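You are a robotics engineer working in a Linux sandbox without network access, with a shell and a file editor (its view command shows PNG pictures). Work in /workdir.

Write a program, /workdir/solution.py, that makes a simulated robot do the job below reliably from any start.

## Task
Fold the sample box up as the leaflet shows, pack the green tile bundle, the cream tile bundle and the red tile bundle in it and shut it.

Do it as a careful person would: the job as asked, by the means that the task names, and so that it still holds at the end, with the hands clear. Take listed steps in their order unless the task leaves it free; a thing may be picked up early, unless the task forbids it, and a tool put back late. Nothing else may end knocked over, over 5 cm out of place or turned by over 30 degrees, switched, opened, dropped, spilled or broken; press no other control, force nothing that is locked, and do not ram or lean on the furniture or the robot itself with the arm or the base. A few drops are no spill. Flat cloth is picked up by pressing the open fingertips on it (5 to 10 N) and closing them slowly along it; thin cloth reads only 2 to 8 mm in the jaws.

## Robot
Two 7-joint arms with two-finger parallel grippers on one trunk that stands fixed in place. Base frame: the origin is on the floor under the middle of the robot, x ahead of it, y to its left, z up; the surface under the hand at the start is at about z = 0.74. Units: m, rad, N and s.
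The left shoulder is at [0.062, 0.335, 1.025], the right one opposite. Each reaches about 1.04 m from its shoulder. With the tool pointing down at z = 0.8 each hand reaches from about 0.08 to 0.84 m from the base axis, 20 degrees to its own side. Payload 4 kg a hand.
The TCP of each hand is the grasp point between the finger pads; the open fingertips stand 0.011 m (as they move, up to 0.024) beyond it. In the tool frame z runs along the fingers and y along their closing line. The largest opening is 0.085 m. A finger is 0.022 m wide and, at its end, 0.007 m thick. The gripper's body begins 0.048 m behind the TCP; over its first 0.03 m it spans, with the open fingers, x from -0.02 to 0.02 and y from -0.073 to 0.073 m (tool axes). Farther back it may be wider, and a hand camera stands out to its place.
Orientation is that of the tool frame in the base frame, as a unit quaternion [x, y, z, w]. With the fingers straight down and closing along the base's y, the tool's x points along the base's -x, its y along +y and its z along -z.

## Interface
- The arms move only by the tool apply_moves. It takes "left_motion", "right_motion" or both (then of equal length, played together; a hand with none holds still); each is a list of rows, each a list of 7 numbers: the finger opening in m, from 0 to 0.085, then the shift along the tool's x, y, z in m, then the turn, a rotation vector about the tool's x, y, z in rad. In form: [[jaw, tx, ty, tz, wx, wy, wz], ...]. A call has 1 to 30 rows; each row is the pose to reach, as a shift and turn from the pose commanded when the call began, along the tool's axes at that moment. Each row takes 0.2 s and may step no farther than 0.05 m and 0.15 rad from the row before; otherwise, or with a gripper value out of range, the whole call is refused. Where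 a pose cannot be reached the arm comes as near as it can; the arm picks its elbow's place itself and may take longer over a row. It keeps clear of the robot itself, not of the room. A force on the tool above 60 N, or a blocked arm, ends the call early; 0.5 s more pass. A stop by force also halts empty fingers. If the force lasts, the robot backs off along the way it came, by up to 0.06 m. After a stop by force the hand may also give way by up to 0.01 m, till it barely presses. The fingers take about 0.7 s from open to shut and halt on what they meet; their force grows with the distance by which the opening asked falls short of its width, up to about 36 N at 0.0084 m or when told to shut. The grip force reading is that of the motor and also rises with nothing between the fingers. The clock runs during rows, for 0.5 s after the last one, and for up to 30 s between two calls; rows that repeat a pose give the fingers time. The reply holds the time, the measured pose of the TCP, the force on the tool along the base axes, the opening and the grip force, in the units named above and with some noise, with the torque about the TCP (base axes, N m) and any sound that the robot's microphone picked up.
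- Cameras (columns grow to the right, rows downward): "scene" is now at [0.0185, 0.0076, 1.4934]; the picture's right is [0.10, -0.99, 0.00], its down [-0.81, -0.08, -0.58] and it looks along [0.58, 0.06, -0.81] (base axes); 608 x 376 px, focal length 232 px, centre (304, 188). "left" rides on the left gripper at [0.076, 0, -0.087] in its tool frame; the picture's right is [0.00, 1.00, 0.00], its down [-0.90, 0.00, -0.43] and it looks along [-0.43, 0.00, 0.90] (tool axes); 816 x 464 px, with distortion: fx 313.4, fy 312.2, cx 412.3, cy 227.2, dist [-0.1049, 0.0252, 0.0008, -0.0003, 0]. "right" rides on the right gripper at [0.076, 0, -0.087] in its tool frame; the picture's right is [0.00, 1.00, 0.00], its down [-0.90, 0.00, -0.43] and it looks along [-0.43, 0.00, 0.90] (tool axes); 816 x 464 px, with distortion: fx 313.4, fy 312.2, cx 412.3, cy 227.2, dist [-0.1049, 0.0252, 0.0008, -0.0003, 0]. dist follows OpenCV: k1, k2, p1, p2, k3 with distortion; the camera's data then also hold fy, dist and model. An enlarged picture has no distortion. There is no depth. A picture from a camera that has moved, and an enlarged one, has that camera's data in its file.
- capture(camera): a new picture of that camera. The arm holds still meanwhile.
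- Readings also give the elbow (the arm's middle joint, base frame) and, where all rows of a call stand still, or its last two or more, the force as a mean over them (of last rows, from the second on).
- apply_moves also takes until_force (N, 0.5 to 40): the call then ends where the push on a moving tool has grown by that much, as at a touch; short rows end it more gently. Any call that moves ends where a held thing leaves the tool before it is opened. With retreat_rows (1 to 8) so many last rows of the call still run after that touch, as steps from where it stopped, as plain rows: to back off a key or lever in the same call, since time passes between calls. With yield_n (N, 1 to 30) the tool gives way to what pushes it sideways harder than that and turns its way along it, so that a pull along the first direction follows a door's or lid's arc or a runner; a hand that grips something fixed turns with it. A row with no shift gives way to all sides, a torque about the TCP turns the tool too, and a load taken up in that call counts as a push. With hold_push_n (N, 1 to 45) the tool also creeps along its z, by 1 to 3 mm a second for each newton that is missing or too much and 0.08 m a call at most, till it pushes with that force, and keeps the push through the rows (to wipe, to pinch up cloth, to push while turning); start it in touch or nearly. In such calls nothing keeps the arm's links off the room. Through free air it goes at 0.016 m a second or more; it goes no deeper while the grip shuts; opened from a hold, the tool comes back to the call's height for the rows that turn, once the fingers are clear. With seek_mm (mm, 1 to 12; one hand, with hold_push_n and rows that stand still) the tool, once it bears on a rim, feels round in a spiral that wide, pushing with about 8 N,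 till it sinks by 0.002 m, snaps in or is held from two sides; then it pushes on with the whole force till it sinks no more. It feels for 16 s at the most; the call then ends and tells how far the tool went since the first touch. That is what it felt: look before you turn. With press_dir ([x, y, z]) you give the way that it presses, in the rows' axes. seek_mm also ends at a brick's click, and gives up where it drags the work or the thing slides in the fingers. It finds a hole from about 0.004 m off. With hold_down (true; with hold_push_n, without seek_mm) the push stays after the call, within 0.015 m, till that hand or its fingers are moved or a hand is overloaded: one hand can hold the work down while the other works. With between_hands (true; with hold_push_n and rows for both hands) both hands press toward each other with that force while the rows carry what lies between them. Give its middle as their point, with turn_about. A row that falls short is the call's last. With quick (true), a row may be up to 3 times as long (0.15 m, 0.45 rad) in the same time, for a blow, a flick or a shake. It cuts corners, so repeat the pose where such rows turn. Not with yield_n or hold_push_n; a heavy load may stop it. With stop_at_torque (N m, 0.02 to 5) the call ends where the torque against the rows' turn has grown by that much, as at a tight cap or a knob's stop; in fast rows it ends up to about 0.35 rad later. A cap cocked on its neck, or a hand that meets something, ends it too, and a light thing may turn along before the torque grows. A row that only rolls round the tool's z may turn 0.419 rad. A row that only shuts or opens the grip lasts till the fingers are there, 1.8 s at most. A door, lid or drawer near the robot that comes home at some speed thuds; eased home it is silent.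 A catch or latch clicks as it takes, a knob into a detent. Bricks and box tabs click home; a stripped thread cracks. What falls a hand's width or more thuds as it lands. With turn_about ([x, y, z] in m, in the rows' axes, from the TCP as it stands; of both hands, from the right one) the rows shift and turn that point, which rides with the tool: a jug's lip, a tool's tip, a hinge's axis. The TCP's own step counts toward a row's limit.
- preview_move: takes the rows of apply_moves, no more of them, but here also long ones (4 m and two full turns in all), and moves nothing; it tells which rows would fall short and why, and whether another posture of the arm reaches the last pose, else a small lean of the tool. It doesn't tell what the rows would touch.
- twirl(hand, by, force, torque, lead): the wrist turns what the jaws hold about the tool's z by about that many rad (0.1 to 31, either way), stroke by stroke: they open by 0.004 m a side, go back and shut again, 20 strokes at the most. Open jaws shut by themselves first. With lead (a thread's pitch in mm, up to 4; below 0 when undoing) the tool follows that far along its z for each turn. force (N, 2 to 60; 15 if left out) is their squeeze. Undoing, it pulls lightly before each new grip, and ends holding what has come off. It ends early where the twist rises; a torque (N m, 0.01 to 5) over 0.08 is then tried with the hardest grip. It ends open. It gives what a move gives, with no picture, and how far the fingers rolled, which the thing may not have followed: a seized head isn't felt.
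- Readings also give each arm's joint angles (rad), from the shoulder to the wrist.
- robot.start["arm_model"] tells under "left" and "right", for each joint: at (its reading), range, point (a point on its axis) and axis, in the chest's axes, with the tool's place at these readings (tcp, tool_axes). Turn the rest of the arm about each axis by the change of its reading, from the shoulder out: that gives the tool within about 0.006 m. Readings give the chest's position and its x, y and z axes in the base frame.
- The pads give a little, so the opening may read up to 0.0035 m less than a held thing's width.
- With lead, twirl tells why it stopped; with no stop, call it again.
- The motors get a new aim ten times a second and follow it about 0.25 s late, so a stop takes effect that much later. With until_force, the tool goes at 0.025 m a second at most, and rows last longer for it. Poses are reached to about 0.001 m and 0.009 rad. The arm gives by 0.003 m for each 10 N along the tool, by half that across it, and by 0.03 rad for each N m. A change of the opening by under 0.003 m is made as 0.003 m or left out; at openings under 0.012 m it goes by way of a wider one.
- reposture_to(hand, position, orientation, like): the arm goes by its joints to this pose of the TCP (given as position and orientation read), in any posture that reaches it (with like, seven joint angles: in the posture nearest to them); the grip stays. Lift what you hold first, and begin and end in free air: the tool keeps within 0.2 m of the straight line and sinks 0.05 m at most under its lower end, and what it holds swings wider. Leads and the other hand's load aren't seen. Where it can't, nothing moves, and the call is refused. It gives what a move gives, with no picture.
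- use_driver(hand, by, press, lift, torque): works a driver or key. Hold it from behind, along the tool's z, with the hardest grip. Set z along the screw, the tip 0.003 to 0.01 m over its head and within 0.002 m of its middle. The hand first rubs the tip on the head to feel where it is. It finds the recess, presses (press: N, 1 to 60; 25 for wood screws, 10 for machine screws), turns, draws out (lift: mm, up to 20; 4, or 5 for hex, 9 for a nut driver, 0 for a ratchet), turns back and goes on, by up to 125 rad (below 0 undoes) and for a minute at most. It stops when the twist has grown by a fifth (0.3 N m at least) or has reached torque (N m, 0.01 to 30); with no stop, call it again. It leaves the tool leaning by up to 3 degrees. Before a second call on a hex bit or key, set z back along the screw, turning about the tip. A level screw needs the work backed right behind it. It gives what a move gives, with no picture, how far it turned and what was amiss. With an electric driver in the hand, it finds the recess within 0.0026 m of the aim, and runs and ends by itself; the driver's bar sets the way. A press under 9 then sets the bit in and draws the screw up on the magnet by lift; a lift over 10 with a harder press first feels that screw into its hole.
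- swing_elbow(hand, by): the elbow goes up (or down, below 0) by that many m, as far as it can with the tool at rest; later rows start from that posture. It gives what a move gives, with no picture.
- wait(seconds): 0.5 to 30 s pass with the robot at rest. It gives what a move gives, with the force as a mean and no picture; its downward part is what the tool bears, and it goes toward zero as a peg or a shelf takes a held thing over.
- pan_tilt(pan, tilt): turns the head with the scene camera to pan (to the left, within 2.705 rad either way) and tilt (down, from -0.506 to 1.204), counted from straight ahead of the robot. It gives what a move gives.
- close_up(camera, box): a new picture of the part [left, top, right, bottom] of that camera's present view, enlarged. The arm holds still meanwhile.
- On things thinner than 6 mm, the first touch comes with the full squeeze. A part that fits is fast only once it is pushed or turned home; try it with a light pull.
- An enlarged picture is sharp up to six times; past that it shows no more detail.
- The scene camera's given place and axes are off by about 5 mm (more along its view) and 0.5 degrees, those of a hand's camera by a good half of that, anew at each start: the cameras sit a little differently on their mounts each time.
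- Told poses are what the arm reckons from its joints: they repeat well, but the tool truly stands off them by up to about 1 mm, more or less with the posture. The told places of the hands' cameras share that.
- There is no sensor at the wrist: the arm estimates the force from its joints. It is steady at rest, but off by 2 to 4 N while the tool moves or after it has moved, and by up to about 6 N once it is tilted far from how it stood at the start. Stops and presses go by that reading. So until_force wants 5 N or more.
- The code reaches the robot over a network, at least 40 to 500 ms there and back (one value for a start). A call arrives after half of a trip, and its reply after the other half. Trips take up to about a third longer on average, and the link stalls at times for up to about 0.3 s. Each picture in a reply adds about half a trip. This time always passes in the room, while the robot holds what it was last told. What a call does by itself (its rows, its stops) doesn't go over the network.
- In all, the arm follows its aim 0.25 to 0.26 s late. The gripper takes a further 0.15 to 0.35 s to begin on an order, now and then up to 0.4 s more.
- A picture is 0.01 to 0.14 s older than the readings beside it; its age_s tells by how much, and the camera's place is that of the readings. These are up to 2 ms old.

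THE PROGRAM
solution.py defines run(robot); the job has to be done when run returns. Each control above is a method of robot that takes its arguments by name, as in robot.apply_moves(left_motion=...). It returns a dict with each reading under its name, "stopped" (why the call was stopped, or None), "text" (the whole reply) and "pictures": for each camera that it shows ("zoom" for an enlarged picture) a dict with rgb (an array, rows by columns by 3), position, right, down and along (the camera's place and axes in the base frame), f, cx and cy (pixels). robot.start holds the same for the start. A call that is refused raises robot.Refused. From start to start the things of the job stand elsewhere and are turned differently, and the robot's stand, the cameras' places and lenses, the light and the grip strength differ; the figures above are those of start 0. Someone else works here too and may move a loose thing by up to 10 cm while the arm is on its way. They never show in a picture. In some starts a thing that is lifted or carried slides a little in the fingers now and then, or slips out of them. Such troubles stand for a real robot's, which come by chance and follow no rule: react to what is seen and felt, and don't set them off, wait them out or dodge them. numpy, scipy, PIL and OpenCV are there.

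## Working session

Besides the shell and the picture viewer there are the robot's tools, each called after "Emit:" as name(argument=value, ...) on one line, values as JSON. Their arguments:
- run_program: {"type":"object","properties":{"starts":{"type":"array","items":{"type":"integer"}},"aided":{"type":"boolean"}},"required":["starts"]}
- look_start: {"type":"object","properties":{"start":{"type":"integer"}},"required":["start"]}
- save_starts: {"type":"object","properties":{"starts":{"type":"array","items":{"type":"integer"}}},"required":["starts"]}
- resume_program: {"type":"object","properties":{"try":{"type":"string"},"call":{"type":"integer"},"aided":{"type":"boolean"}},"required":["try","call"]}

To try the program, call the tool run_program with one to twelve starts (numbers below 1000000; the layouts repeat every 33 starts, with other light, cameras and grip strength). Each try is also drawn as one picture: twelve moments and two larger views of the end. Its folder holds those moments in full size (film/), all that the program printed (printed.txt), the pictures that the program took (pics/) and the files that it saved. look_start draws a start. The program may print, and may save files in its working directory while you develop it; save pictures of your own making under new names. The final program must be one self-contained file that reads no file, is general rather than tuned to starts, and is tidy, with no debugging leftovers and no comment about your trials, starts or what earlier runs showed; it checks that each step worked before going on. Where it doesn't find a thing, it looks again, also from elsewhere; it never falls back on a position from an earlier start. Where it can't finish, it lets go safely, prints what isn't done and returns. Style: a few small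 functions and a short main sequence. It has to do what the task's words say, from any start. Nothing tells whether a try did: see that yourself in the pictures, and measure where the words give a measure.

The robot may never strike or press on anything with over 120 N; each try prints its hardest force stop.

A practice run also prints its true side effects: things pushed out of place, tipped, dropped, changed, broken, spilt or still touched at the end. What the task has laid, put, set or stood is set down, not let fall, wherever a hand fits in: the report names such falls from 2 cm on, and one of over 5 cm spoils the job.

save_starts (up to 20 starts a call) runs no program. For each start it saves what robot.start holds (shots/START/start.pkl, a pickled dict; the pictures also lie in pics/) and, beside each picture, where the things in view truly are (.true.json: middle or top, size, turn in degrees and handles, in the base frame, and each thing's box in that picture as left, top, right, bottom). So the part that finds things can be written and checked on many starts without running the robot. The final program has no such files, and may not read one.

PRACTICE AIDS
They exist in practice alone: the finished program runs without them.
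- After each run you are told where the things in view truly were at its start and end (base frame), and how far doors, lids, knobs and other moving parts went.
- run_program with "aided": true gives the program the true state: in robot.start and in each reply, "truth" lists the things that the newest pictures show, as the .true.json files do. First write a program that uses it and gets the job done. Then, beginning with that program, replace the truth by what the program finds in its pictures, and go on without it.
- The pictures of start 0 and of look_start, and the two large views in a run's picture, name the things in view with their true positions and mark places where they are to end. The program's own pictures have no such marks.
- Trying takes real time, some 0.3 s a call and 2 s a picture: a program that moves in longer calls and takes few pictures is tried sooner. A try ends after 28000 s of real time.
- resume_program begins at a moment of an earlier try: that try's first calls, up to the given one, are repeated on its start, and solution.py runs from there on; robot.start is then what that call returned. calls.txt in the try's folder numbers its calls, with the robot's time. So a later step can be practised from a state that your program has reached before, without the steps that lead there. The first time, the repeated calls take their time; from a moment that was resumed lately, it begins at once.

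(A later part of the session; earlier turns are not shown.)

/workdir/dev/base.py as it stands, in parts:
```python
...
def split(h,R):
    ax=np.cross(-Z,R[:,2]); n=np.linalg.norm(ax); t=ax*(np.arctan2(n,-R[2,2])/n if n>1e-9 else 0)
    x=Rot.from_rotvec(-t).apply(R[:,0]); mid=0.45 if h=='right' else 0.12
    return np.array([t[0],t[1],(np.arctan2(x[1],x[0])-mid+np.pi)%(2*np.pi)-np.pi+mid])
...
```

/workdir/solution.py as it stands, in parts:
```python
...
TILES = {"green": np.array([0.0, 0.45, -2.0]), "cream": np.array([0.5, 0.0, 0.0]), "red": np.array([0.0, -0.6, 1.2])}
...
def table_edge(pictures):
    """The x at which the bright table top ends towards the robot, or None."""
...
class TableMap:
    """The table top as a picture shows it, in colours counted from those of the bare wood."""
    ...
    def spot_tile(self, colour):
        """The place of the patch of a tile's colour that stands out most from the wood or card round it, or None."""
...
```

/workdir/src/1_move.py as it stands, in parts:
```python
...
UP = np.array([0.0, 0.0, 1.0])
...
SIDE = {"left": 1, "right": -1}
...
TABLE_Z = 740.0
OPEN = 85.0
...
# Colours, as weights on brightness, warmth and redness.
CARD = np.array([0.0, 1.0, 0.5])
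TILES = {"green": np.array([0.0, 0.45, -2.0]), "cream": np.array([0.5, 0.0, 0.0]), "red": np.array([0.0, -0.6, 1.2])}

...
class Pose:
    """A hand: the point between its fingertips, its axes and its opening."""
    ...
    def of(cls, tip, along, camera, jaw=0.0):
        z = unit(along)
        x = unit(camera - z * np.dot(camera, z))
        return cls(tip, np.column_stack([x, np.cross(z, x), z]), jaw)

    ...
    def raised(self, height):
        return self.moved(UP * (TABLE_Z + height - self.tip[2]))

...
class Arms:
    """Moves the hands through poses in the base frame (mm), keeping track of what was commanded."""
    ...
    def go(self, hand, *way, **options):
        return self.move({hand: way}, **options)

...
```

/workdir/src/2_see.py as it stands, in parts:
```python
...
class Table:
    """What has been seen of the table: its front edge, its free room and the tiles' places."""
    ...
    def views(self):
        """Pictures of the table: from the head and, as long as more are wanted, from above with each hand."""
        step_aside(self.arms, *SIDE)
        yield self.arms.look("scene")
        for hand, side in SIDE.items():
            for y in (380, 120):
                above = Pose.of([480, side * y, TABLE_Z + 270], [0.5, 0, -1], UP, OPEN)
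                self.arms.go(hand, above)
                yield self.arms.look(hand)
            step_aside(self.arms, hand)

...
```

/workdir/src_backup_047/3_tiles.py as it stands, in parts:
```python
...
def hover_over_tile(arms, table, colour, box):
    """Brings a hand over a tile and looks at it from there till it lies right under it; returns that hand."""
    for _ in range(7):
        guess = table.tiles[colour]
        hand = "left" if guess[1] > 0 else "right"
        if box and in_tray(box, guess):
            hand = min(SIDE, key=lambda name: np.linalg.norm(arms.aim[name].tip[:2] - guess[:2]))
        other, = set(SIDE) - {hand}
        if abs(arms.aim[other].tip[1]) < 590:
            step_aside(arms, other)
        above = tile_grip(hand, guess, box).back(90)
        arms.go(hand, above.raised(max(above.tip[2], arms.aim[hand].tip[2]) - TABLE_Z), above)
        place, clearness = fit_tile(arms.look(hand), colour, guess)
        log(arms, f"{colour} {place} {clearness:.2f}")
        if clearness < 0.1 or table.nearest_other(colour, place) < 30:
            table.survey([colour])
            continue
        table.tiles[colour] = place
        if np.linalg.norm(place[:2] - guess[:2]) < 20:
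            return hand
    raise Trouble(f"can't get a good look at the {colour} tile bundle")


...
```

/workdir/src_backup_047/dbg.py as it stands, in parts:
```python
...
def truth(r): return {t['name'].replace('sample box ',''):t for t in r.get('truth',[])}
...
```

Emit:
run_program(starts=[20,21,22,23,24])

```text
start 20: the program ran to its end; ended at 672 s after 282 calls; force stops 0; side effects: none; picture: runs/048_start20/film.png
truly, at the start (base frame, m): sample box middle [0.596, -0.074, 0.741], turned 146.0 degrees; green tile bundle middle [0.669, 0.221, 0.749], turned 24.0 degrees; sample box inside top [0.595, -0.076, 0.743], turned 146.0 degrees; cream tile bundle middle [0.52, 0.178, 0.749], turned 11.0 degrees; red tile bundle middle [0.663, -0.466, 0.749], turned -61.0 degrees; sample box lid middle [0.474, -0.257, 0.741], turned to -0.0 degrees (shut 90.0, open 0.0); sample box left lid wing middle [0.553, -0.313, 0.741], turned to 0.0 degrees (shut 90.0, open 0.0); sample box back wall middle [0.534, -0.168, 0.741], turned to -0.0 degrees (shut 90.0, open 0.0); sample box right lid wing middle [0.392, -0.206, 0.741], turned to 0.0 degrees (shut 90.0, open 0.0); sample box lid flap middle [0.418, -0.342, 0.741], turned to 0.0 degrees (shut 90.0, open 0.0); sample box left back ear middle [0.623, -0.226, 0.741], turned to 0.0 degrees (shut 90.0, open 0.0); sample box right back ear middle [0.445, -0.108, 0.741], turned to 0.0 degrees (shut 90.0, open 0.0); sample box left side middle [0.685, -0.134, 0.741], turned to -0.0 degrees (shut 90.0, open 0.0); sample box right side middle [0.507, -0.015, 0.741], turned to 0.0 degrees (shut 90.0, open 0.0); sample box right front ear middle [0.569, 0.079, 0.741], turned to -0.0 degrees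 (shut 90.0, open 0.0); sample box front wall middle [0.658, 0.019, 0.741], turned to -0.0 degrees (shut 90.0, open 0.0)
truly, at the end (base frame, m): sample box middle [0.521, 0.071, 0.741], turned 180.0 degrees; green tile bundle middle [0.551, 0.093, 0.752], turned 1.0 degrees; sample box inside top [0.521, 0.07, 0.743], turned 180.0 degrees; cream tile bundle middle [0.491, 0.093, 0.752], turned 0.0 degrees
truly, parts that move: sample box lid turns from 90 (shut) to 0 (open) degrees: -0 at the start, -1.8 to 93.8 on the way, 93.8 at the end; sample box left lid wing turns from 90 (shut) to 0 (open) degrees: 0 at the start, 0 to 156.8 on the way, 93.1 at the end; sample box back wall turns from 90 (shut) to 0 (open) degrees: -0 at the start, -1.8 to 90.5 on the way, 87.6 at the end; sample box right lid wing turns from 90 (shut) to 0 (open) degrees: 0 at the start, 0 to 159.8 on the way, 94.5 at the end; sample box lid flap turns from 90 (shut) to 0 (open) degrees: 0 at the start, 0 to 100.1 on the way, 86 at the end; sample box left back ear turns from 90 (shut) to 0 (open) degrees: 0 at the start, -27.9 to 142.6 on the way, 89.4 at the end; sample box right back ear turns from 90 (shut) to 0 (open) degrees: 0 at the start, -27.9 to 145.4 on the way, 89.4 at the end; sample box left side turns from 90 (shut) to 0 (open) degrees: -0 at the start, -0 to 146.7 on the way, 89.4 at the end
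The box is folded, packed and shut.

start 21: the program ran to its end; ended at 38 s after 21 calls; force stops 0; side effects: none; picture: runs/048_start21/film.png
truly, at the start (base frame, m): sample box middle [0.599, -0.023, 0.741], turned 12.0 degrees; green tile bundle middle [0.838, 0.146, 0.749], turned -32.0 degrees; sample box inside top [0.599, -0.022, 0.743], turned 12.0 degrees; cream tile bundle middle [0.682, 0.302, 0.749], turned 116.0 degrees; red tile bundle middle [0.767, -0.494, 0.749], turned 28.0 degrees; sample box lid middle [0.555, 0.191, 0.741], turned to 0.0 degrees (shut 90.0, open 0.0); sample box left lid wing middle [0.459, 0.175, 0.741], turned to 0.0 degrees (shut 90.0, open 0.0); sample box back wall middle [0.576, 0.086, 0.741], turned to -0.0 degrees (shut 90.0, open 0.0); sample box left back ear middle [0.472, 0.064, 0.741], turned to 0.0 degrees (shut 90.0, open 0.0); sample box lid flap middle [0.534, 0.291, 0.741], turned to 0.0 degrees (shut 90.0, open 0.0); sample box right lid wing middle [0.649, 0.214, 0.741], turned to 0.0 degrees (shut 90.0, open 0.0); sample box right back ear middle [0.681, 0.108, 0.741], turned to 0.0 degrees (shut 90.0, open 0.0); sample box left front ear middle [0.517, -0.155, 0.741], turned to -0.0 degrees (shut 90.0, open 0.0); sample box left side middle [0.494, -0.045, 0.741], turned to -0.0 degrees (shut 90.0, open 0.0); sample box right side middle [0.704, -0.002, 0.741], turned to -0.0 degrees (shut 90.0, open 0.0); sample box front wall middle [0.622, -0.133, 0.741], turned to -0.0 degrees (shut 90.0, open 0.0)
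truly, at the end (base frame, m): sample box middle [0.599, -0.023, 0.741], turned 12.0 degrees; green tile bundle middle [0.838, 0.146, 0.749], turned -32.0 degrees; sample box inside top [0.599, -0.022, 0.743], turned 12.0 degrees; cream tile bundle middle [0.682, 0.302, 0.749], turned 116.0 degrees; red tile bundle middle [0.767, -0.494, 0.749], turned 28.0 degrees
truly, parts that move: sample box lid turns from 90 (shut) to 0 (open) degrees: 0 at the start, 0 to 0 on the way, 0 at the end; sample box left lid wing turns from 90 (shut) to 0 (open) degrees: 0 at the start, 0 to 0 on the way, 0 at the end; sample box back wall turns from 90 (shut) to 0 (open) degrees: -0 at the start, -0 to -0 on the way, -0 at the end; sample box left back ear turns from 90 (shut) to 0 (open) degrees: 0 at the start, 0 to 0 on the way, 0 at the end; sample box lid flap turns from 90 (shut) to 0 (open) degrees: 0 at the start, 0 to 0 on the way, 0 at the end; sample box right lid wing turns from 90 (shut) to 0 (open) degrees: 0 at the start, 0 to 0 on the way, 0 at the end; sample box right back ear turns from 90 (shut) to 0 (open) degrees: 0 at the start, 0 to 0 on the way, 0 at the end; sample box left front ear turns from 90 (shut) to 0 (open) degrees: -0 at the start, -0 to -0 on the way, -0 at the end
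Stopped because can't find the green tile bundle. Not done: folding the box, packing the tile bundles, shutting the lid.

start 22: the program ran to its end; ended at 657 s after 277 calls; force stops 0; side effects: none; picture: runs/048_start22/film.png
truly, at the start (base frame, m): sample box middle [0.59, 0.041, 0.741], turned -152.0 degrees; green tile bundle middle [0.761, 0.208, 0.749], turned -146.0 degrees; sample box inside top [0.59, 0.039, 0.743], turned -152.0 degrees; cream tile bundle middle [0.522, 0.309, 0.749], turned 156.0 degrees; red tile bundle middle [0.614, -0.444, 0.749], turned 120.0 degrees; sample box right back ear middle [0.549, -0.108, 0.741], turned to 0.0 degrees (shut 90.0, open 0.0); sample box right lid wing middle [0.61, -0.201, 0.741], turned to 0.0 degrees (shut 90.0, open 0.0); sample box inner wall middle [0.509, 0.19, 0.741], turned to -0.0 degrees (shut 90.0, open 0.0); sample box wall top middle [0.523, 0.165, 0.741], turned to -0.0 degrees (shut 90.0, open 0.0); sample box right side middle [0.495, -0.01, 0.741], turned to -0.0 degrees (shut 90.0, open 0.0); sample box front wall middle [0.536, 0.14, 0.741], turned to -0.0 degrees (shut 90.0, open 0.0); sample box back wall middle [0.643, -0.058, 0.741], turned to -0.0 degrees (shut 90.0, open 0.0); sample box lid middle [0.694, -0.152, 0.741], turned to 0.0 degrees (shut 90.0, open 0.0); sample box left front ear middle [0.63, 0.191, 0.741], turned to -0.0 degrees (shut 90.0, open 0.0); sample box right front ear middle [0.442, 0.089, 0.741], turned to -0.0 degrees (shut 90.0, open 0.0); sample box lid flap middle [0.742, -0.242, 0.741], turned to 0.0 degrees (shut 90.0, open 0.0)
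truly, at the end (base frame, m): sample box middle [0.469, 0.07, 0.741], turned 180.0 degrees; green tile bundle middle [0.5, 0.093, 0.752], turned -178.0 degrees; sample box inside top [0.469, 0.069, 0.743], turned 180.0 degrees; cream tile bundle middle [0.439, 0.093, 0.752], turned 180.0 degrees
truly, parts that move: sample box right back ear turns from 90 (shut) to 0 (open) degrees: 0 at the start, -28 to 146.2 on the way, 89.5 at the end; sample box right lid wing turns from 90 (shut) to 0 (open) degrees: 0 at the start, -0.1 to 161.5 on the way, 94.5 at the end; sample box inner wall turns from 90 (shut) to 0 (open) degrees: -0 at the start, -0 to 108.2 on the way, 91.5 at the end; sample box wall top turns from 90 (shut) to 0 (open) degrees: -0 at the start, -0.2 to 98.3 on the way, 87.7 at the end; sample box right side turns from 90 (shut) to 0 (open) degrees: -0 at the start, -0 to 146.8 on the way, 89.7 at the end; sample box front wall turns from 90 (shut) to 0 (open) degrees: -0 at the start, -0 to 90.6 on the way, 89.4 at the end; sample box back wall turns from 90 (shut) to 0 (open) degrees: -0 at the start, -1.8 to 90.5 on the way, 88.5 at the end; sample box lid turns from 90 (shut) to 0 (open) degrees: 0 at the start, -1.9 to 93.4 on the way, 93.4 at the end
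The box is folded, packed and shut.

start 23: the program ran to its end; ended at 504 s after 203 calls; force stops 0; side effects: none; picture: runs/048_start23/film.png
truly, at the start (base frame, m): sample box middle [0.625, -0.031, 0.741], turned -178.0 degrees; green tile bundle middle [0.747, 0.242, 0.749], turned -41.0 degrees; sample box inside top [0.625, -0.032, 0.743], turned -178.0 degrees; cream tile bundle middle [0.608, 0.424, 0.749], turned 103.0 degrees; red tile bundle middle [0.657, -0.402, 0.749], turned 80.0 degrees; sample box right back ear middle [0.521, -0.145, 0.741], turned to 0.0 degrees (shut 90.0, open 0.0); sample box back wall middle [0.628, -0.143, 0.741], turned to -0.0 degrees (shut 90.0, open 0.0); sample box right side middle [0.517, -0.034, 0.741], turned to -0.0 degrees (shut 90.0, open 0.0); sample box right lid wing middle [0.534, -0.256, 0.741], turned to 0.0 degrees (shut 90.0, open 0.0); sample box lid middle [0.631, -0.25, 0.741], turned to 0.0 degrees (shut 90.0, open 0.0); sample box left back ear middle [0.735, -0.139, 0.741], turned to 0.0 degrees (shut 90.0, open 0.0); sample box right front ear middle [0.514, 0.079, 0.741], turned to -0.0 degrees (shut 90.0, open 0.0); sample box inner wall middle [0.62, 0.139, 0.741], turned to -0.0 degrees (shut 90.0, open 0.0); sample box left lid wing middle [0.728, -0.25, 0.741], turned to 0.0 degrees (shut 90.0, open 0.0); sample box left side middle [0.732, -0.028, 0.741], turned to -0.0 degrees (shut 90.0, open 0.0); sample box front wall middle [0.621, 0.082, 0.741], turned to -0.0 degrees (shut 90.0, open 0.0)
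truly, at the end (base frame, m): sample box middle [0.469, 0.069, 0.741], turned 180.0 degrees; green tile bundle middle [0.747, 0.242, 0.749], turned -41.0 degrees; sample box inside top [0.469, 0.067, 0.743], turned 180.0 degrees; cream tile bundle middle [0.608, 0.424, 0.749], turned 103.0 degrees; red tile bundle middle [0.711, -0.44, 0.749], turned 81.0 degrees; leaflet middle [0.951, 0.064, 0.873], turned -89.0 degrees; sample box wall top middle [0.47, 0.152, 0.792], turned to 92.6 degrees (shut 90.0, open 0.0); sample box left side middle [0.551, 0.069, 0.767], turned to 89.9 degrees (shut 90.0, open 0.0); sample box front wall middle [0.47, 0.156, 0.767], turned to 89.5 degrees (shut 90.0, open 0.0); sample box inner wall middle [0.47, 0.149, 0.767], turned to 86.6 degrees (shut 90.0, open 0.0); sample box left back ear middle [0.522, -0.016, 0.767], turned to 86.2 degrees (shut 90.0, open 0.0)
truly, parts that move: sample box right back ear turns from 90 (shut) to 0 (open) degrees: 0 at the start, -27.9 to 147.1 on the way, 87 at the end; sample box back wall turns from 90 (shut) to 0 (open) degrees: -0 at the start, -0 to 34.7 on the way, 3.5 at the end; sample box right side turns from 90 (shut) to 0 (open) degrees: -0 at the start, -0.5 to 146.7 on the way, 89.7 at the end; sample box right lid wing turns from 90 (shut) to 0 (open) degrees: 0 at the start, -0.1 to 159.1 on the way, 95.2 at the end; sample box lid turns from 90 (shut) to 0 (open) degrees: 0 at the start, -2.1 to 11.7 on the way, -0.8 at the end; sample box left back ear turns from 90 (shut) to 0 (open) degrees: 0 at the start, -27.9 to 145.6 on the way, 86.2 at the end; sample box right front ear turns from 90 (shut) to 0 (open) degrees: -0 at the start, -27.9 to 150.4 on the way, 89.6 at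 the end; sample box inner wall turns from 90 (shut) to 0 (open) degrees: -0 at the start, -0 to 107.7 on the way, 86.6 at the end
Stopped because the left hand can't reach its place. Not done: packing the tile bundles, shutting the lid.

start 24: the program ran to its end; ended at 698 s after 257 calls; force stops 0; side effects: none; picture: runs/048_start24/film.png
truly, at the start (base frame, m): sample box middle [0.504, -0.038, 0.741], turned -27.0 degrees; green tile bundle middle [0.48, 0.26, 0.749], turned 46.0 degrees; sample box inside top [0.505, -0.036, 0.743], turned -27.0 degrees; cream tile bundle middle [0.424, 0.36, 0.749], turned -177.0 degrees; red tile bundle middle [0.539, -0.416, 0.749], turned -13.0 degrees; sample box right front ear middle [0.549, -0.186, 0.741], turned to -0.0 degrees (shut 90.0, open 0.0); sample box wall top middle [0.441, -0.164, 0.741], turned to -0.0 degrees (shut 90.0, open 0.0); sample box front wall middle [0.454, -0.138, 0.741], turned to -0.0 degrees (shut 90.0, open 0.0); sample box inner wall middle [0.428, -0.189, 0.741], turned to -0.0 degrees (shut 90.0, open 0.0); sample box left lid wing middle [0.518, 0.205, 0.741], turned to 0.0 degrees (shut 90.0, open 0.0); sample box right side middle [0.6, -0.086, 0.741], turned to -0.0 degrees (shut 90.0, open 0.0); sample box left back ear middle [0.459, 0.11, 0.741], turned to 0.0 degrees (shut 90.0, open 0.0); sample box lid middle [0.603, 0.158, 0.741], turned to 0.0 degrees (shut 90.0, open 0.0); sample box left front ear middle [0.358, -0.09, 0.741], turned to -0.0 degrees (shut 90.0, open 0.0); sample box lid flap middle [0.649, 0.25, 0.741], turned to 0.0 degrees (shut 90.0, open 0.0); sample box back wall middle [0.555, 0.063, 0.741], turned to -0.0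 degrees (shut 90.0, open 0.0)
truly, at the end (base frame, m): sample box middle [0.421, -0.071, 0.741], turned 0.0 degrees; green tile bundle middle [0.453, -0.094, 0.752], turned 0.0 degrees; sample box inside top [0.421, -0.069, 0.743], turned 0.0 degrees; cream tile bundle middle [0.393, -0.094, 0.752], turned 180.0 degrees
truly, parts that move: sample box right front ear turns from 90 (shut) to 0 (open) degrees: -0 at the start, -34.4 to 144.5 on the way, 89.6 at the end; sample box wall top turns from 90 (shut) to 0 (open) degrees: -0 at the start, -0 to 98.2 on the way, 89.9 at the end; sample box front wall turns from 90 (shut) to 0 (open) degrees: -0 at the start, -0 to 90.6 on the way, 89.4 at the end; sample box inner wall turns from 90 (shut) to 0 (open) degrees: -0 at the start, -0 to 108.5 on the way, 89.3 at the end; sample box left lid wing turns from 90 (shut) to 0 (open) degrees: 0 at the start, -0.2 to 160.6 on the way, 95.9 at the end; sample box right side turns from 90 (shut) to 0 (open) degrees: -0 at the start, -0 to 148.3 on the way, 89.7 at the end; sample box left back ear turns from 90 (shut) to 0 (open) degrees: 0 at the start, -37 to 146 on the way, 89.5 at the end; sample box lid turns from 90 (shut) to 0 (open) degrees: 0 at the start, -2.2 to 93.4 on the way, 93.4 at the end
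The box is folded, packed and shut.
```

```bash
cd /workdir; ls runs/048_start21/pics runs/048_start23/pics | head -60; tail -12 runs/048_start23/calls.txt; cat runs/048_start23/printed.txt; cat dev/t7.py | head -50
```

```text
runs/048_start21/pics:
000_left.json
000_left.png
000_right.json
000_right.png
000_scene.json
000_scene.png
006_scene.json
006_scene.png
008_left.json
008_left.png
011_left.json
011_left.png
016_right.json
016_right.png
019_right.json
019_right.png

runs/048_start23/pics:
000_left.json
000_left.png
000_right.json
000_right.png
000_scene.json
000_scene.png
006_scene.json
006_scene.png
008_left.json
008_left.png
013_right.json
013_right.png
024_right.json
024_right.png
028_scene.json
028_scene.png
030_left.json
030_left.png
034_left.json
034_left.png
035_right.json
035_right.png
044_left.json
044_left.png
045_right.json
045_right.png
054_left.json
054_left.png
055_right.json
055_right.png
064_left.json
064_left.png
065_right.json
065_right.png
236_scene.json
236_scene.png
238_left.json
238_left.png
192 480.9 s apply_moves
193 482.1 s apply_moves
194 482.9 s apply_moves
195 487.5 s apply_moves
196 487.6 s capture
197 491.0 s apply_moves
198 491.0 s capture
199 495.1 s apply_moves
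200 497.7 s apply_moves
201 501.6 s apply_moves
202 503.4 s apply_moves
203 504.4 s apply_moves
Stopped because the left hand can't reach its place. Not done: packing the tile bundles, shutting the lid.
import sys; sys.path.insert(0,'/workdir/dev')
from t4 import *
D=data(); rng=np.random.default_rng(0); np.set_printoptions(precision=2)
for c in S.TILES:
    P=[]
    for f,pic,cc,p,yaw in D:
        u,v,_=S.project(pic,p[None])
        if cc==c and abs(u[0]-412)<25:
            pl,a=S.fit_tile(pic,c,p[:2]+rng.uniform(-15,15,2)); P.append((a,np.linalg.norm(pl[:2]-p[:2]),np.degrees(abs((pl[2]-yaw+np.pi/4)%(np.pi/2)-np.pi/4))))
    print(c,len(P),np.min(P,0),np.max(P,0))
```

View /workdir/runs/048_start21/film.png

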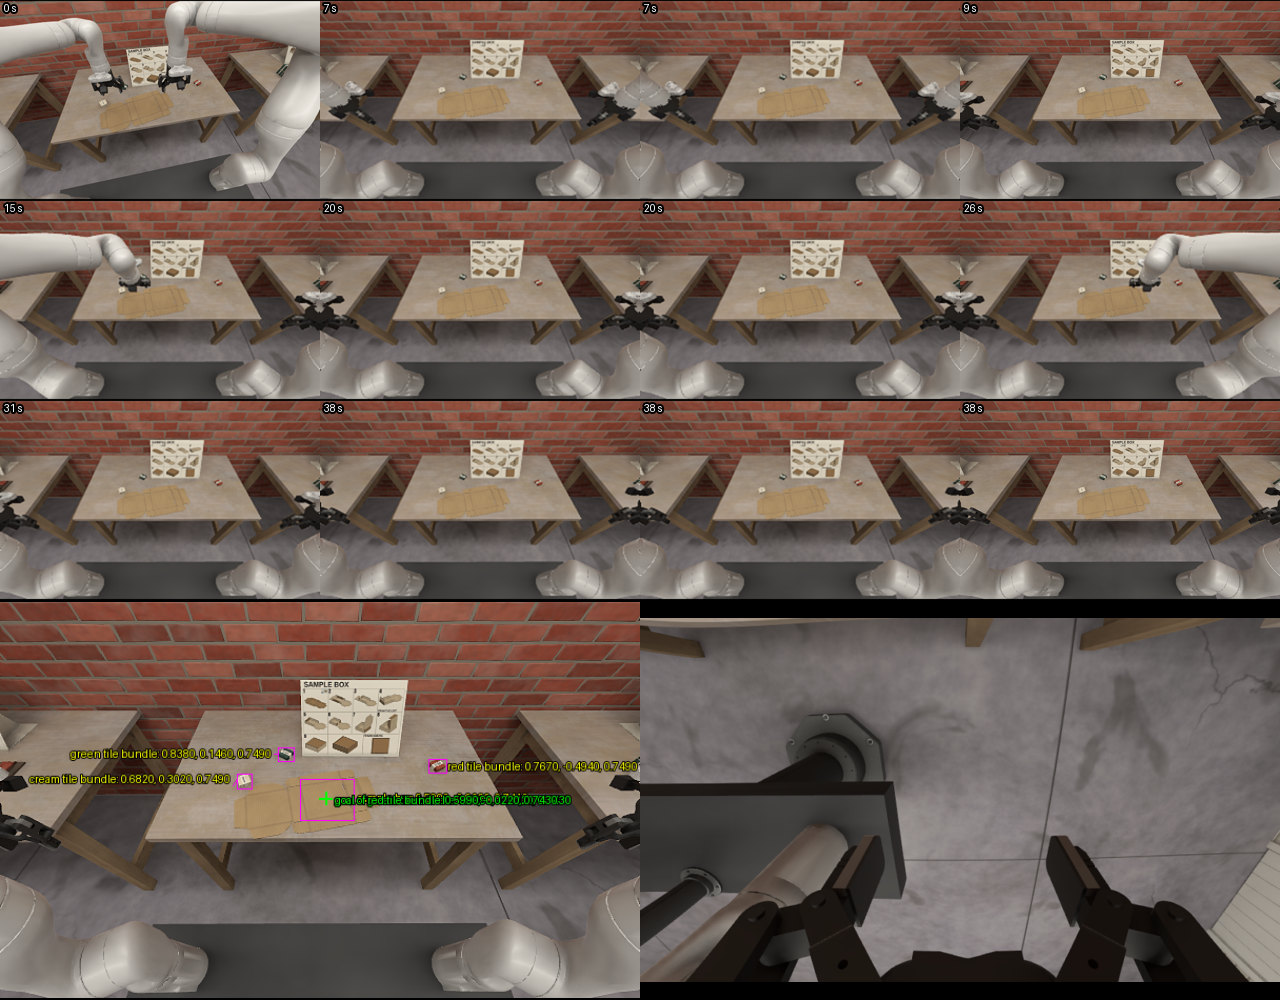

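```bash
cd /workdir; cat dev/t6.py; cat dev/t4.py | head -30; cat runs/048_start21/pics/011_left.json | head -c 700; ls shots | wc -l; ls runs/*/look_* | wc -l
```

```text
import sys,glob,pickle,json,numpy as np
sys.path.insert(0,'/workdir'); sys.path.insert(0,'/workdir/dev')
import solution as S, util
np.set_printoptions(precision=1,suppress=True)
cases=[]
for f in sorted(glob.glob('/workdir/runs/*/look_*scene.pkl')):
    pic,T=pickle.load(open(f,'rb'))
    if T and not ('040_start9' in f and '0021' not in f): cases.append((f[14:],pic,T))
for f in sorted(glob.glob('/workdir/shots/*/start.pkl')):
    st=pickle.load(open(f,'rb')); pic=st['pictures']['scene']
    g=glob.glob(f.replace('start.pkl','pics/*scene.true.json'))+glob.glob(f.replace('start.pkl','*scene.true.json'))
    T=json.load(open(g[0])); T=T if isinstance(T,list) else T.get('things',T)
    cases.append((f[9:],pic,T))
for name,pic,T in cases:
    e=S.table_edge([pic])
    if e is None: print(name,'no edge'); continue
    M=S.TableMap(pic,e); s=''
    for c in S.TILES:
        q=[np.array(t['centre'])*1000 for t in T if t['name'].startswith(c)]
        p=M.spot_tile(c)
        if p is None:
            if q and q[0][2]<750.5: s+=f' {c} missed{q[0][:2]}'
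        elif not q: s+=f' {c} found-but-hidden{p[:2]}'
        elif np.linalg.norm(p[:2]-q[0][:2])>28: s+=f' {c} wrong{p[:2]} vs {q[0]}'
    if s: print(name,s)
print(len(cases))
R={}
orig=S.fit_tile
for name,pic,T in cases:
    e=S.table_edge([pic])
    if e is None: continue
    M=S.TableMap(pic,e)
    for c in S.TILES:
        q=[np.array(t['centre'])*1000 for t in T if t['name'].startswith(c)]
        def spy(picture,colour,guess,span):
            pl,cl=orig(picture,colour,guess,span)
            fr=sys._getframe(1).f_locals
            ok=bool(q) and np.linalg.norm(pl[:2]-q[0][:2])<28
            R.setdefault((c,ok,name.startswith('shots')),[]).append((fr['score'][fr['i'],fr['j']],cl,fr['share'][fr['i'],fr['j']]))
            return pl,cl
        S.fit_tile=spy; M.spot_tile(c)
np.set_printoptions(precision=2)
for k in sorted(R): v=np.array(R[k]); print(k,len(v),'min',v.min(0),'p20',np.percentile(v,20,0),'max',v.max(0), 'sum',(v[:,0]+2*v[:,1]).min().round(2),(v[:,0]+2*v[:,1]).max().round(2))
import sys,glob,pickle,numpy as np
sys.path.insert(0,'/workdir')
import solution as S
def data():
    out=[]
    for f in sorted(glob.glob('/workdir/runs/*/look_*[tf].pkl')):
        pic,T=pickle.load(open(f,'rb'))
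        if not T: continue
        for t in T:
            c=t['name'].split()[0]
            if 'tile' in t['name']:
                p=np.array(t['centre'])*1000
                u,v,seen=S.project(pic,p[None])
                if seen[0] and abs(u[0]-412)<130 and 90<v[0]<290 and np.linalg.norm(np.array(pic['position'])*1000-p)<260: out.append((f,pic,c,p,np.radians(t['yaw'])))
    return out
if __name__=='__main__':
    D=data(); print(len(D))
    for c in S.TILES:
        for intray in (0,1):
            rows=[]
            for f,pic,cc,p,yaw in D:
                if cc!=c or (p[2]>750.5)!=intray: continue
                R=S.Rotation.from_rotvec(yaw*S.UP)
                top=R.apply([(x,y,0) for x in (-17,17) for y in (-17,17)])+[p[0],p[1],p[2]+9]
                ring=R.apply([(36*np.cos(a),36*np.sin(a),0) for a in np.arange(4)*np.pi/2])+[p[0],p[1],p[2]]
                rows.append(np.r_[S.colours(pic,top[None])[0],S.colours(pic,ring[None])[0]])
            rows=np.array(rows); ring=np.median(rows[:,4:],1)
            d=(rows[:,:4]-ring[:,None]).reshape(-1,3)
            np.set_printoptions(precision=2)
            print(c,intray,len(rows),'diff p5',np.percentile(d,5,0),'p50',np.median(d,0),'p95',np.percentile(d,95,0),'ring',np.median(ring,0))
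{"position": [0.5042, 0.1212, 1.1314], "right": [0.0016, -1.0, 0.0018], "down": [-0.9999, -0.0016, -0.0153], "along": [0.0153, -0.0018, -0.9999], "f": 313.4, "cx": 412.3, "cy": 227.2, "fy": 312.2, "dist": [-0.1049, 0.0252, 0.0008, -0.0003, 0], "model": "radial", "age_s": 0.083}23
855
```

View /workdir/runs/048_start21/pics/011_left.png

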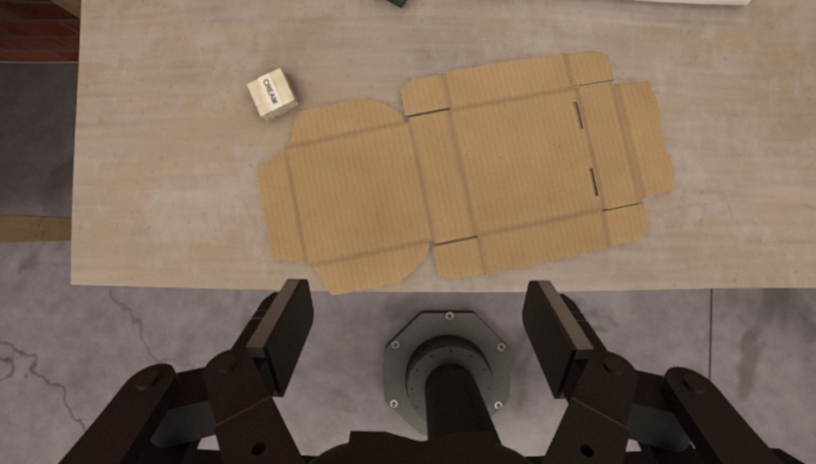

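View /workdir/runs/048_start23/pics/238_left.png

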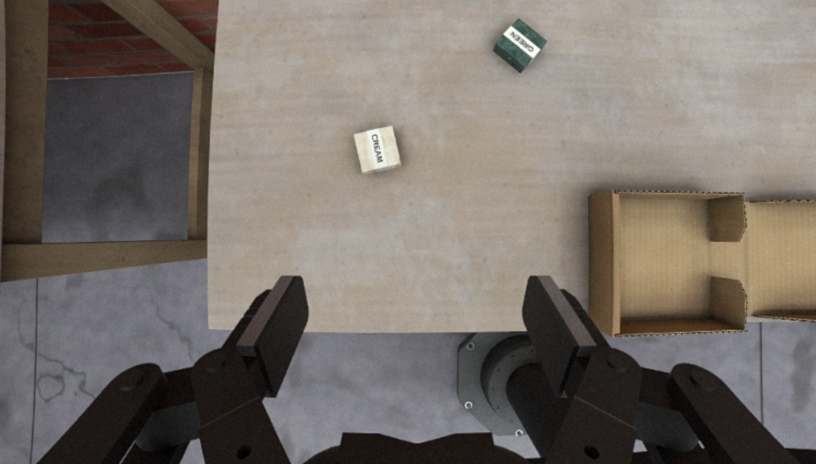

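```bash
cd /workdir; cat > dev/t8.py <<'E'
import sys,json,numpy as np
sys.path.insert(0,'/workdir')
import solution as S
from PIL import Image
def load(f):
    d=json.load(open(f+'.json')); d['rgb']=np.array(Image.open(f+'.png').convert('RGB')); return d
if __name__=='__main__':
  np.set_printoptions(precision=2,suppress=True)
  orig=S.fit_tile
  for f,e,T in (('runs/048_start21/pics/006_scene',430,dict(green=(838,146),cream=(682,302),red=(767,-494))),('runs/048_start23/pics/236_scene',379,dict(green=(747,242),cream=(608,424),red=(711,-440))),('runs/048_start23/pics/006_scene',379,dict(green=(747,242),cream=(608,424),red=(657,-402)))):
    pic=load(f); M=S.TableMap(pic,e); print(f,S.table_edge([pic]))
    for c in S.TILES:
        def spy(picture,colour,guess,span):
            pl,cl=orig(picture,colour,guess,span); fr=sys._getframe(1).f_locals
            print('   ',c,pl,round(fr['score'][fr['i'],fr['j']],2),round(cl,2),round(fr['share'][fr['i'],fr['j']],2)); return pl,cl
        S.fit_tile=spy; print(c,M.spot_tile(c),T[c],'direct',orig(pic,c,T[c],24))
E
python dev/t8.py; python - <<'E'
from PIL import Image
a=Image.open('/workdir/runs/048_start21/pics/006_scene.png').crop((120,70,500,240)).resize((1140,510),Image.LANCZOS)
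b=Image.open('/workdir/runs/048_start23/pics/236_scene.png').crop((120,70,500,260)).resize((1140,570),Image.LANCZOS)
im=Image.new('RGB',(1140,1080)); im.paste(a,(0,0)); im.paste(b,(0,510)); im.save('/workdir/dev/two.png')
E
```

```text
runs/048_start21/pics/006_scene 434.0
    green [853.   150.5    0.94] 0.22 0.04 0.99
    green [691.   308.5    0.76] 0.08 0.02 1.0
    green [ 889.5 -332.     1.3] 0.07 0.0 0.78
green None (838, 146) direct (array([853.  , 150.5 ,   0.94]), np.float64(0.04445027709007264))
    cream [685.   304.     0.44] 0.17 0.15 1.0
    cream [842.    51.     1.26] 0.14 0.05 0.87
    cream [ 889.5  -332.      1.29] 0.12 0.0 0.77
cream [685.   304.     0.44] (682, 302) direct (array([685.  , 304.  ,   0.44]), np.float64(0.15043071409066522))
    red [ 779.   -495.5     0.53] 0.18 0.09 0.93
    red [ 779.   -495.5     0.53] 0.08 0.09 0.83
red [ 779.   -495.5     0.53] (767, -494) direct (array([ 779.  , -495.5 ,    0.53]), np.float64(0.09398467540740967))
runs/048_start23/pics/236_scene 369.0
    green [740.75 242.     0.81] 0.26 0.08 1.0
    green [598.5  422.5    0.19] 0.16 0.06 1.0
    green [ 868.5  -124.5     1.45] 0.1 0.04 0.84
    green [861.   250.5    0.19] 0.1 0.03 0.87
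    green [ 904.  -129.5   -0.1] 0.08 0.0 0.71
green [740.75 242.     0.81] (747, 242) direct (array([740.75, 242.  ,   0.81]), np.float64(0.07574340005715688))
    cream [ 856.25 -123.75    1.41] 0.11 0.02 0.81
    cream [851.25 242.25   0.62] 0.11 0.04 0.87
    cream [597.25 422.5    0.2 ] 0.09 0.08 1.0
    cream [ 920.75 -130.5    -0.06] 0.07 0.0 0.67
cream None (608, 424) direct (array([597.25, 422.5 ,   0.2 ]), np.float64(0.08351883292198184))
    red [ 698.5  -439.     -0.16] 0.2 0.18 1.0
red [ 698.5  -439.     -0.16] (711, -440) direct (array([ 698.5 , -439.  ,   -0.16]), np.float64(0.17721183896064757))
runs/048_start23/pics/006_scene 371.0
    green [741.5  242.     0.82] 0.26 0.07 1.0
    green [598.75 423.     0.2 ] 0.16 0.07 1.0
    green [ 869.75 -124.75    1.45] 0.1 0.05 0.83
    green [859.   251.     0.25] 0.1 0.03 0.85
green [741.5  242.     0.82] (747, 242) direct (array([741.5 , 242.  ,   0.82]), np.float64(0.07097347875436145))
    cream [ 859.5  -124.25    1.42] 0.11 -0.0 0.8
    cream [851.5  242.5    0.62] 0.11 0.04 0.85
    cream [597.25 422.25   0.21] 0.09 0.09 1.0
cream None (608, 424) direct (array([597.25, 422.25,   0.21]), np.float64(0.08749115963776904))
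    red [ 646.   -400.5    -0.19] 0.2 0.2 1.0
red [ 646.   -400.5    -0.19] (657, -402) direct (array([ 646.  , -400.5 ,   -0.19]), np.float64(0.19919747114181516))
```

View /workdir/dev/two.png

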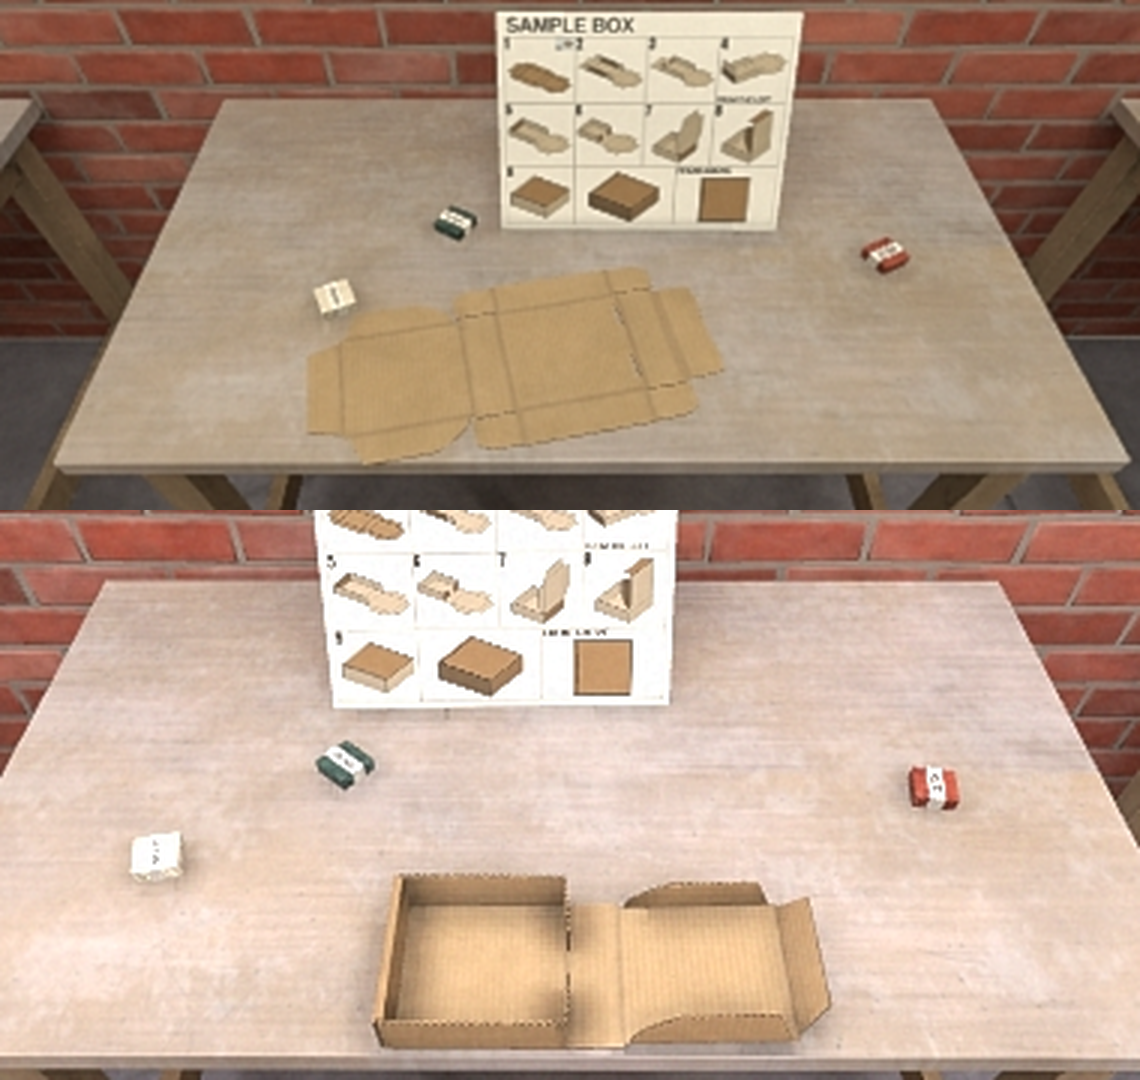

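Emit:
save_starts(starts=[54,56,66,67,68,69,70,71,72,73,74,75,76,77,78,79,80,81,87,89])

```text
shots/54: start.pkl, pics/000_scene.true.json, pics/000_right.true.json, pics/000_left.true.json
shots/56: start.pkl, pics/000_scene.true.json, pics/000_right.true.json, pics/000_left.true.json
shots/66: start.pkl, pics/000_scene.true.json, pics/000_right.true.json, pics/000_left.true.json
shots/67: start.pkl, pics/000_scene.true.json, pics/000_right.true.json, pics/000_left.true.json
shots/68: start.pkl, pics/000_scene.true.json, pics/000_right.true.json, pics/000_left.true.json
shots/69: start.pkl, pics/000_scene.true.json, pics/000_right.true.json, pics/000_left.true.json
shots/70: start.pkl, pics/000_scene.true.json, pics/000_right.true.json, pics/000_left.true.json
shots/71: start.pkl, pics/000_scene.true.json, pics/000_right.true.json, pics/000_left.true.json
shots/72: start.pkl, pics/000_scene.true.json, pics/000_right.true.json, pics/000_left.true.json
shots/73: start.pkl, pics/000_scene.true.json, pics/000_right.true.json, pics/000_left.true.json
shots/74: start.pkl, pics/000_scene.true.json, pics/000_right.true.json, pics/000_left.true.json
shots/75: start.pkl, pics/000_scene.true.json, pics/000_right.true.json, pics/000_left.true.json
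shots/76: start.pkl, pics/000_scene.true.json, pics/000_right.true.json, pics/000_left.true.json
shots/77: start.pkl, pics/000_scene.true.json, pics/000_right.true.json, pics/000_left.true.json
shots/78: start.pkl, pics/000_scene.true.json, pics/000_right.true.json, pics/000_left.true.json
shots/79: start.pkl, pics/000_scene.true.json, pics/000_right.true.json, pics/000_left.true.json
shots/80: start.pkl, pics/000_scene.true.json, pics/000_right.true.json, pics/000_left.true.json
shots/81: start.pkl, pics/000_scene.true.json, pics/000_right.true.json, pics/000_left.true.json
shots/87: start.pkl, pics/000_scene.true.json, pics/000_right.true.json, pics/000_left.true.json
shots/89: start.pkl, pics/000_scene.true.json, pics/000_right.true.json, pics/000_left.true.json
```

```bash
cd /workdir; cat > dev/t9.py <<'E'
import sys,glob,pickle,json,numpy as np
sys.path.insert(0,'/workdir'); sys.path.insert(0,'/workdir/dev')
import solution as S
from t8 import load
from multiprocessing import Pool
np.set_printoptions(precision=2,suppress=True)
def tt(T): return {t['name'].split()[0]:np.array(t['centre'])*1000 for t in T if 'tile' in t['name']}
def cases():
    C=[];seen=set()
    for f in sorted(glob.glob('/workdir/runs/*/look_*scene.pkl')):
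        pic,T=pickle.load(open(f,'rb'))
        if not T or '040_start9' in f: continue
        q=tt(T); key=(f.split('start')[1].split('/')[0],float(f.split('look_')[1][:6])>200)
        if key in seen or len(q)<3 or max(v[2] for v in q.values())>750.5: continue
        seen.add(key); C.append((f[14:-4],pic,q))
    for f in sorted(glob.glob('/workdir/shots/*/start.pkl')):
        st=pickle.load(open(f,'rb')); pic=st['pictures']['scene']
        g=glob.glob(f.replace('start.pkl','pics/*scene.true.json'))+glob.glob(f.replace('start.pkl','*scene.true.json'))
        T=json.load(open(g[0])); T=T if isinstance(T,list) else T.get('things',T)
        C.append((f[9:-10],pic,tt(T)))
    for f,T in (('runs/048_start21/pics/006_scene',dict(green=(838,146),cream=(682,302),red=(767,-494))),('runs/048_start23/pics/236_scene',dict(green=(747,242),cream=(608,424),red=(711,-440)))):
        C.append((f,load('/workdir/'+f),{k:np.array([*v,749]) for k,v in T.items()}))
    return C
C=cases(); orig=S.fit_tile
def one(arg):
    k,c,w=arg; name,pic,q=C[k]; S.TILES[c]=np.array(w,float)
    e=S.table_edge([pic])
    if e is None: return None
    M=S.TableMap(pic,e); good=[0];bad=[0]
    def spy(picture,colour,guess,span):
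        pl,cl=orig(picture,colour,guess,span); fr=sys._getframe(1).f_locals
        (good if c in q and np.linalg.norm(pl[:2]-q[c][:2])<30 else bad).append(fr['score'][fr['i'],fr['j']]+2*cl); return pl,cl
    S.fit_tile=spy; M.spot_tile(c)
    return (name,max(good) if c in q else np.nan,max(bad))
def test(c,w,P):
    R=[r for r in P.map(one,[(k,c,w) for k in range(len(C))]) if r]
    g=np.array([r[1] for r in R if not r[0].startswith('shots')]); gs=np.array([r[1] for r in R if r[0].startswith('shots') and np.isfinite(r[1])]); b=np.array([r[2] for r in R])
    print(c,w,'n',len(g),len(gs),'low',np.sort(g)[:4],'med',np.median(g).round(2),'shots<.32',(gs<.32).sum(),'false',np.sort(b)[::-1][:4],flush=True)
if __name__=='__main__':
    with Pool(8) as P:
        for c,W in eval(sys.argv[1]).items():
            for w in W: test(c,w,P)
E
nproc; time python dev/t9.py "dict(green=[(0,.45,-2),(-.15,.45,-2),(-.3,.3,-2),(-.2,0,-2)],cream=[(.5,0,0),(.6,0,-.5),(.7,0,0),(.7,-.2,-.4)],red=[(0,-.6,1.2),(-.1,-.6,1.2),(0,-.7,1.6)])"
```

```text
2
green (0, 0.45, -2) n 67 43 low [0.   0.   0.31 0.34] med 0.51 shots<.32 2 false [0.3  0.29 0.28 0.28]
green (-0.15, 0.45, -2) n 67 43 low [0.   0.   0.38 0.48] med 0.76 shots<.32 0 false [0.52 0.47 0.41 0.4 ]
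green (-0.3, 0.3, -2) n 67 43 low [0.   0.   0.45 0.63] med 0.93 shots<.32 0 false [0.81 0.67 0.67 0.66]
green (-0.2, 0, -2) n 67 43 low [0.   0.   0.4  0.56] med 0.81 shots<.32 0 false [0.9  0.84 0.73 0.68]
cream (0.5, 0, 0) n 67 43 low [0.26 0.33 0.4  0.4 ] med 0.47 shots<.32 2 false [0.34 0.3  0.3  0.29]
cream (0.6, 0, -0.5) n 67 43 low [0.41 0.44 0.53 0.54] med 0.61 shots<.32 2 false [0.42 0.4  0.39 0.39]
cream (0.7, 0, 0) n 67 43 low [0.37 0.45 0.56 0.56] med 0.66 shots<.32 1 false [0.43 0.42 0.42 0.42]
cream (0.7, -0.2, -0.4) n 67 43 low [0.44 0.52 0.62 0.63] med 0.71 shots<.32 1 false [0.47 0.46 0.46 0.45]
red (0, -0.6, 1.2) n 67 43 low [0.36 0.4  0.42 0.43] med 0.58 shots<.32 1 false [0.18 0.08 0.   0.  ]
red (-0.1, -0.6, 1.2) n 67 43 low [0.48 0.52 0.53 0.55] med 0.71 shots<.32 0 false [0.32 0.29 0.28 0.27]
red (0, -0.7, 1.6) n 67 43 low [0.51 0.56 0.59 0.6 ] med 0.81 shots<.32 0 false [0.24 0.23 0.18 0.18]
real	2m14.884s
user	4m23.397s
sys	0m0.592s
```

```bash
cd /workdir; python - <<'E'
def sub(p,old,new):
    s=open(p).read(); assert s.count(old)==1,(p,old); open(p,'w').write(s.replace(old,new))
sub('src/1_move.py','''TILES = {"green": np.array([0.0, 0.45, -2.0]), "cream": np.array([0.5, 0.0, 0.0]), "red": np.array([0.0, -0.6, 1.2])}''',
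'''TILES = {"green": (-0.03, 0.45, -2.0), "cream": (0.55, -0.15, -0.3), "red": (0.0, -0.7, 1.5)}''')
sub('src/1_move.py','CARD = np.array([0.0, 1.0, 0.5])','CARD = (0.0, 1.0, 0.5)')
sub('src/2_see.py','''            for y in (380, 120):
                above = Pose.of([480, side * y, TABLE_Z + 270], [0.5, 0, -1], UP, OPEN)
                self.arms.go(hand, above)
''','''            for x, y, slant in ((480, 380, 0.5), (600, 380, 0.85), (600, 120, 0.85), (480, 120, 0.5)):
                self.arms.go(hand, Pose.of([x, side * y, TABLE_Z + 250], [slant, 0, -1], UP, OPEN))
''')
sub('src/3_tiles.py','''above.raised(max(above.tip[2], arms.aim[hand].tip[2]) - TABLE_Z), above)''','''above.raised(100), above)''')
E
cat > src/x1.py <<'E'

def run(robot):
    arms = Arms(robot)
    table = Table(arms)
    for picture in table.views():
        table.edge = table.edge or table_edge([picture])
    T=truth(robot.capture(camera='scene'))
    table.tiles={c:np.array([*1000*np.array(T[c+' tile bundle']['centre'][:2]),0.3]) for c in TILES}
    for c in TILES:
        hand='left' if table.tiles[c][1]>0 else 'right'
        arms.go(hand, Pose.of([480, SIDE[hand] * 380, TABLE_Z + 250], [0.5, 0, -1], UP, OPEN))
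        hover_over_tile(arms,table,c,None)
E
./build.sh x1.py; python dev/t7.py; cat > dev/t10.py <<'E'
from t9 import *
for k in range(len(C)):
    r=one((k,'green',S.TILES['green']))
    if r and r[1]<0.35: print(r,C[k][2]['green'])
E
cd dev; python t10.py
```

```text
1220 ../solution.py
green 179 [0.   0.34 0.  ] [ 0.4  52.3  21.53]
cream 104 [0.11 0.3  0.  ] [ 0.4  18.91 36.57]
red 112 [0.01 0.29 0.  ] [ 0.37 20.73 36.57]
('040_start1/look_0495.8_scene', np.float64(0.34157216881205993), np.float64(0.06611628589002944)) [688. 290. 749.]
('043_start15/look_0423.8_scene', 0, 0) [670. 215. 749.]
('043_start19/look_0384.7_scene', 0, np.float64(0.09531791777109253)) [676. 261. 749.]
('shots/56', np.float64(0.3340384467771347), np.float64(0.15775834000252936)) [747. 242. 749.]
('shots/89', np.float64(0.3227753458272656), np.float64(0.1896211132144286)) [747. 242. 749.]
('runs/048_start21/pics/006_scene', np.float64(0.3271221471431946), np.float64(0.1147454253635459)) [838 146 749]
```

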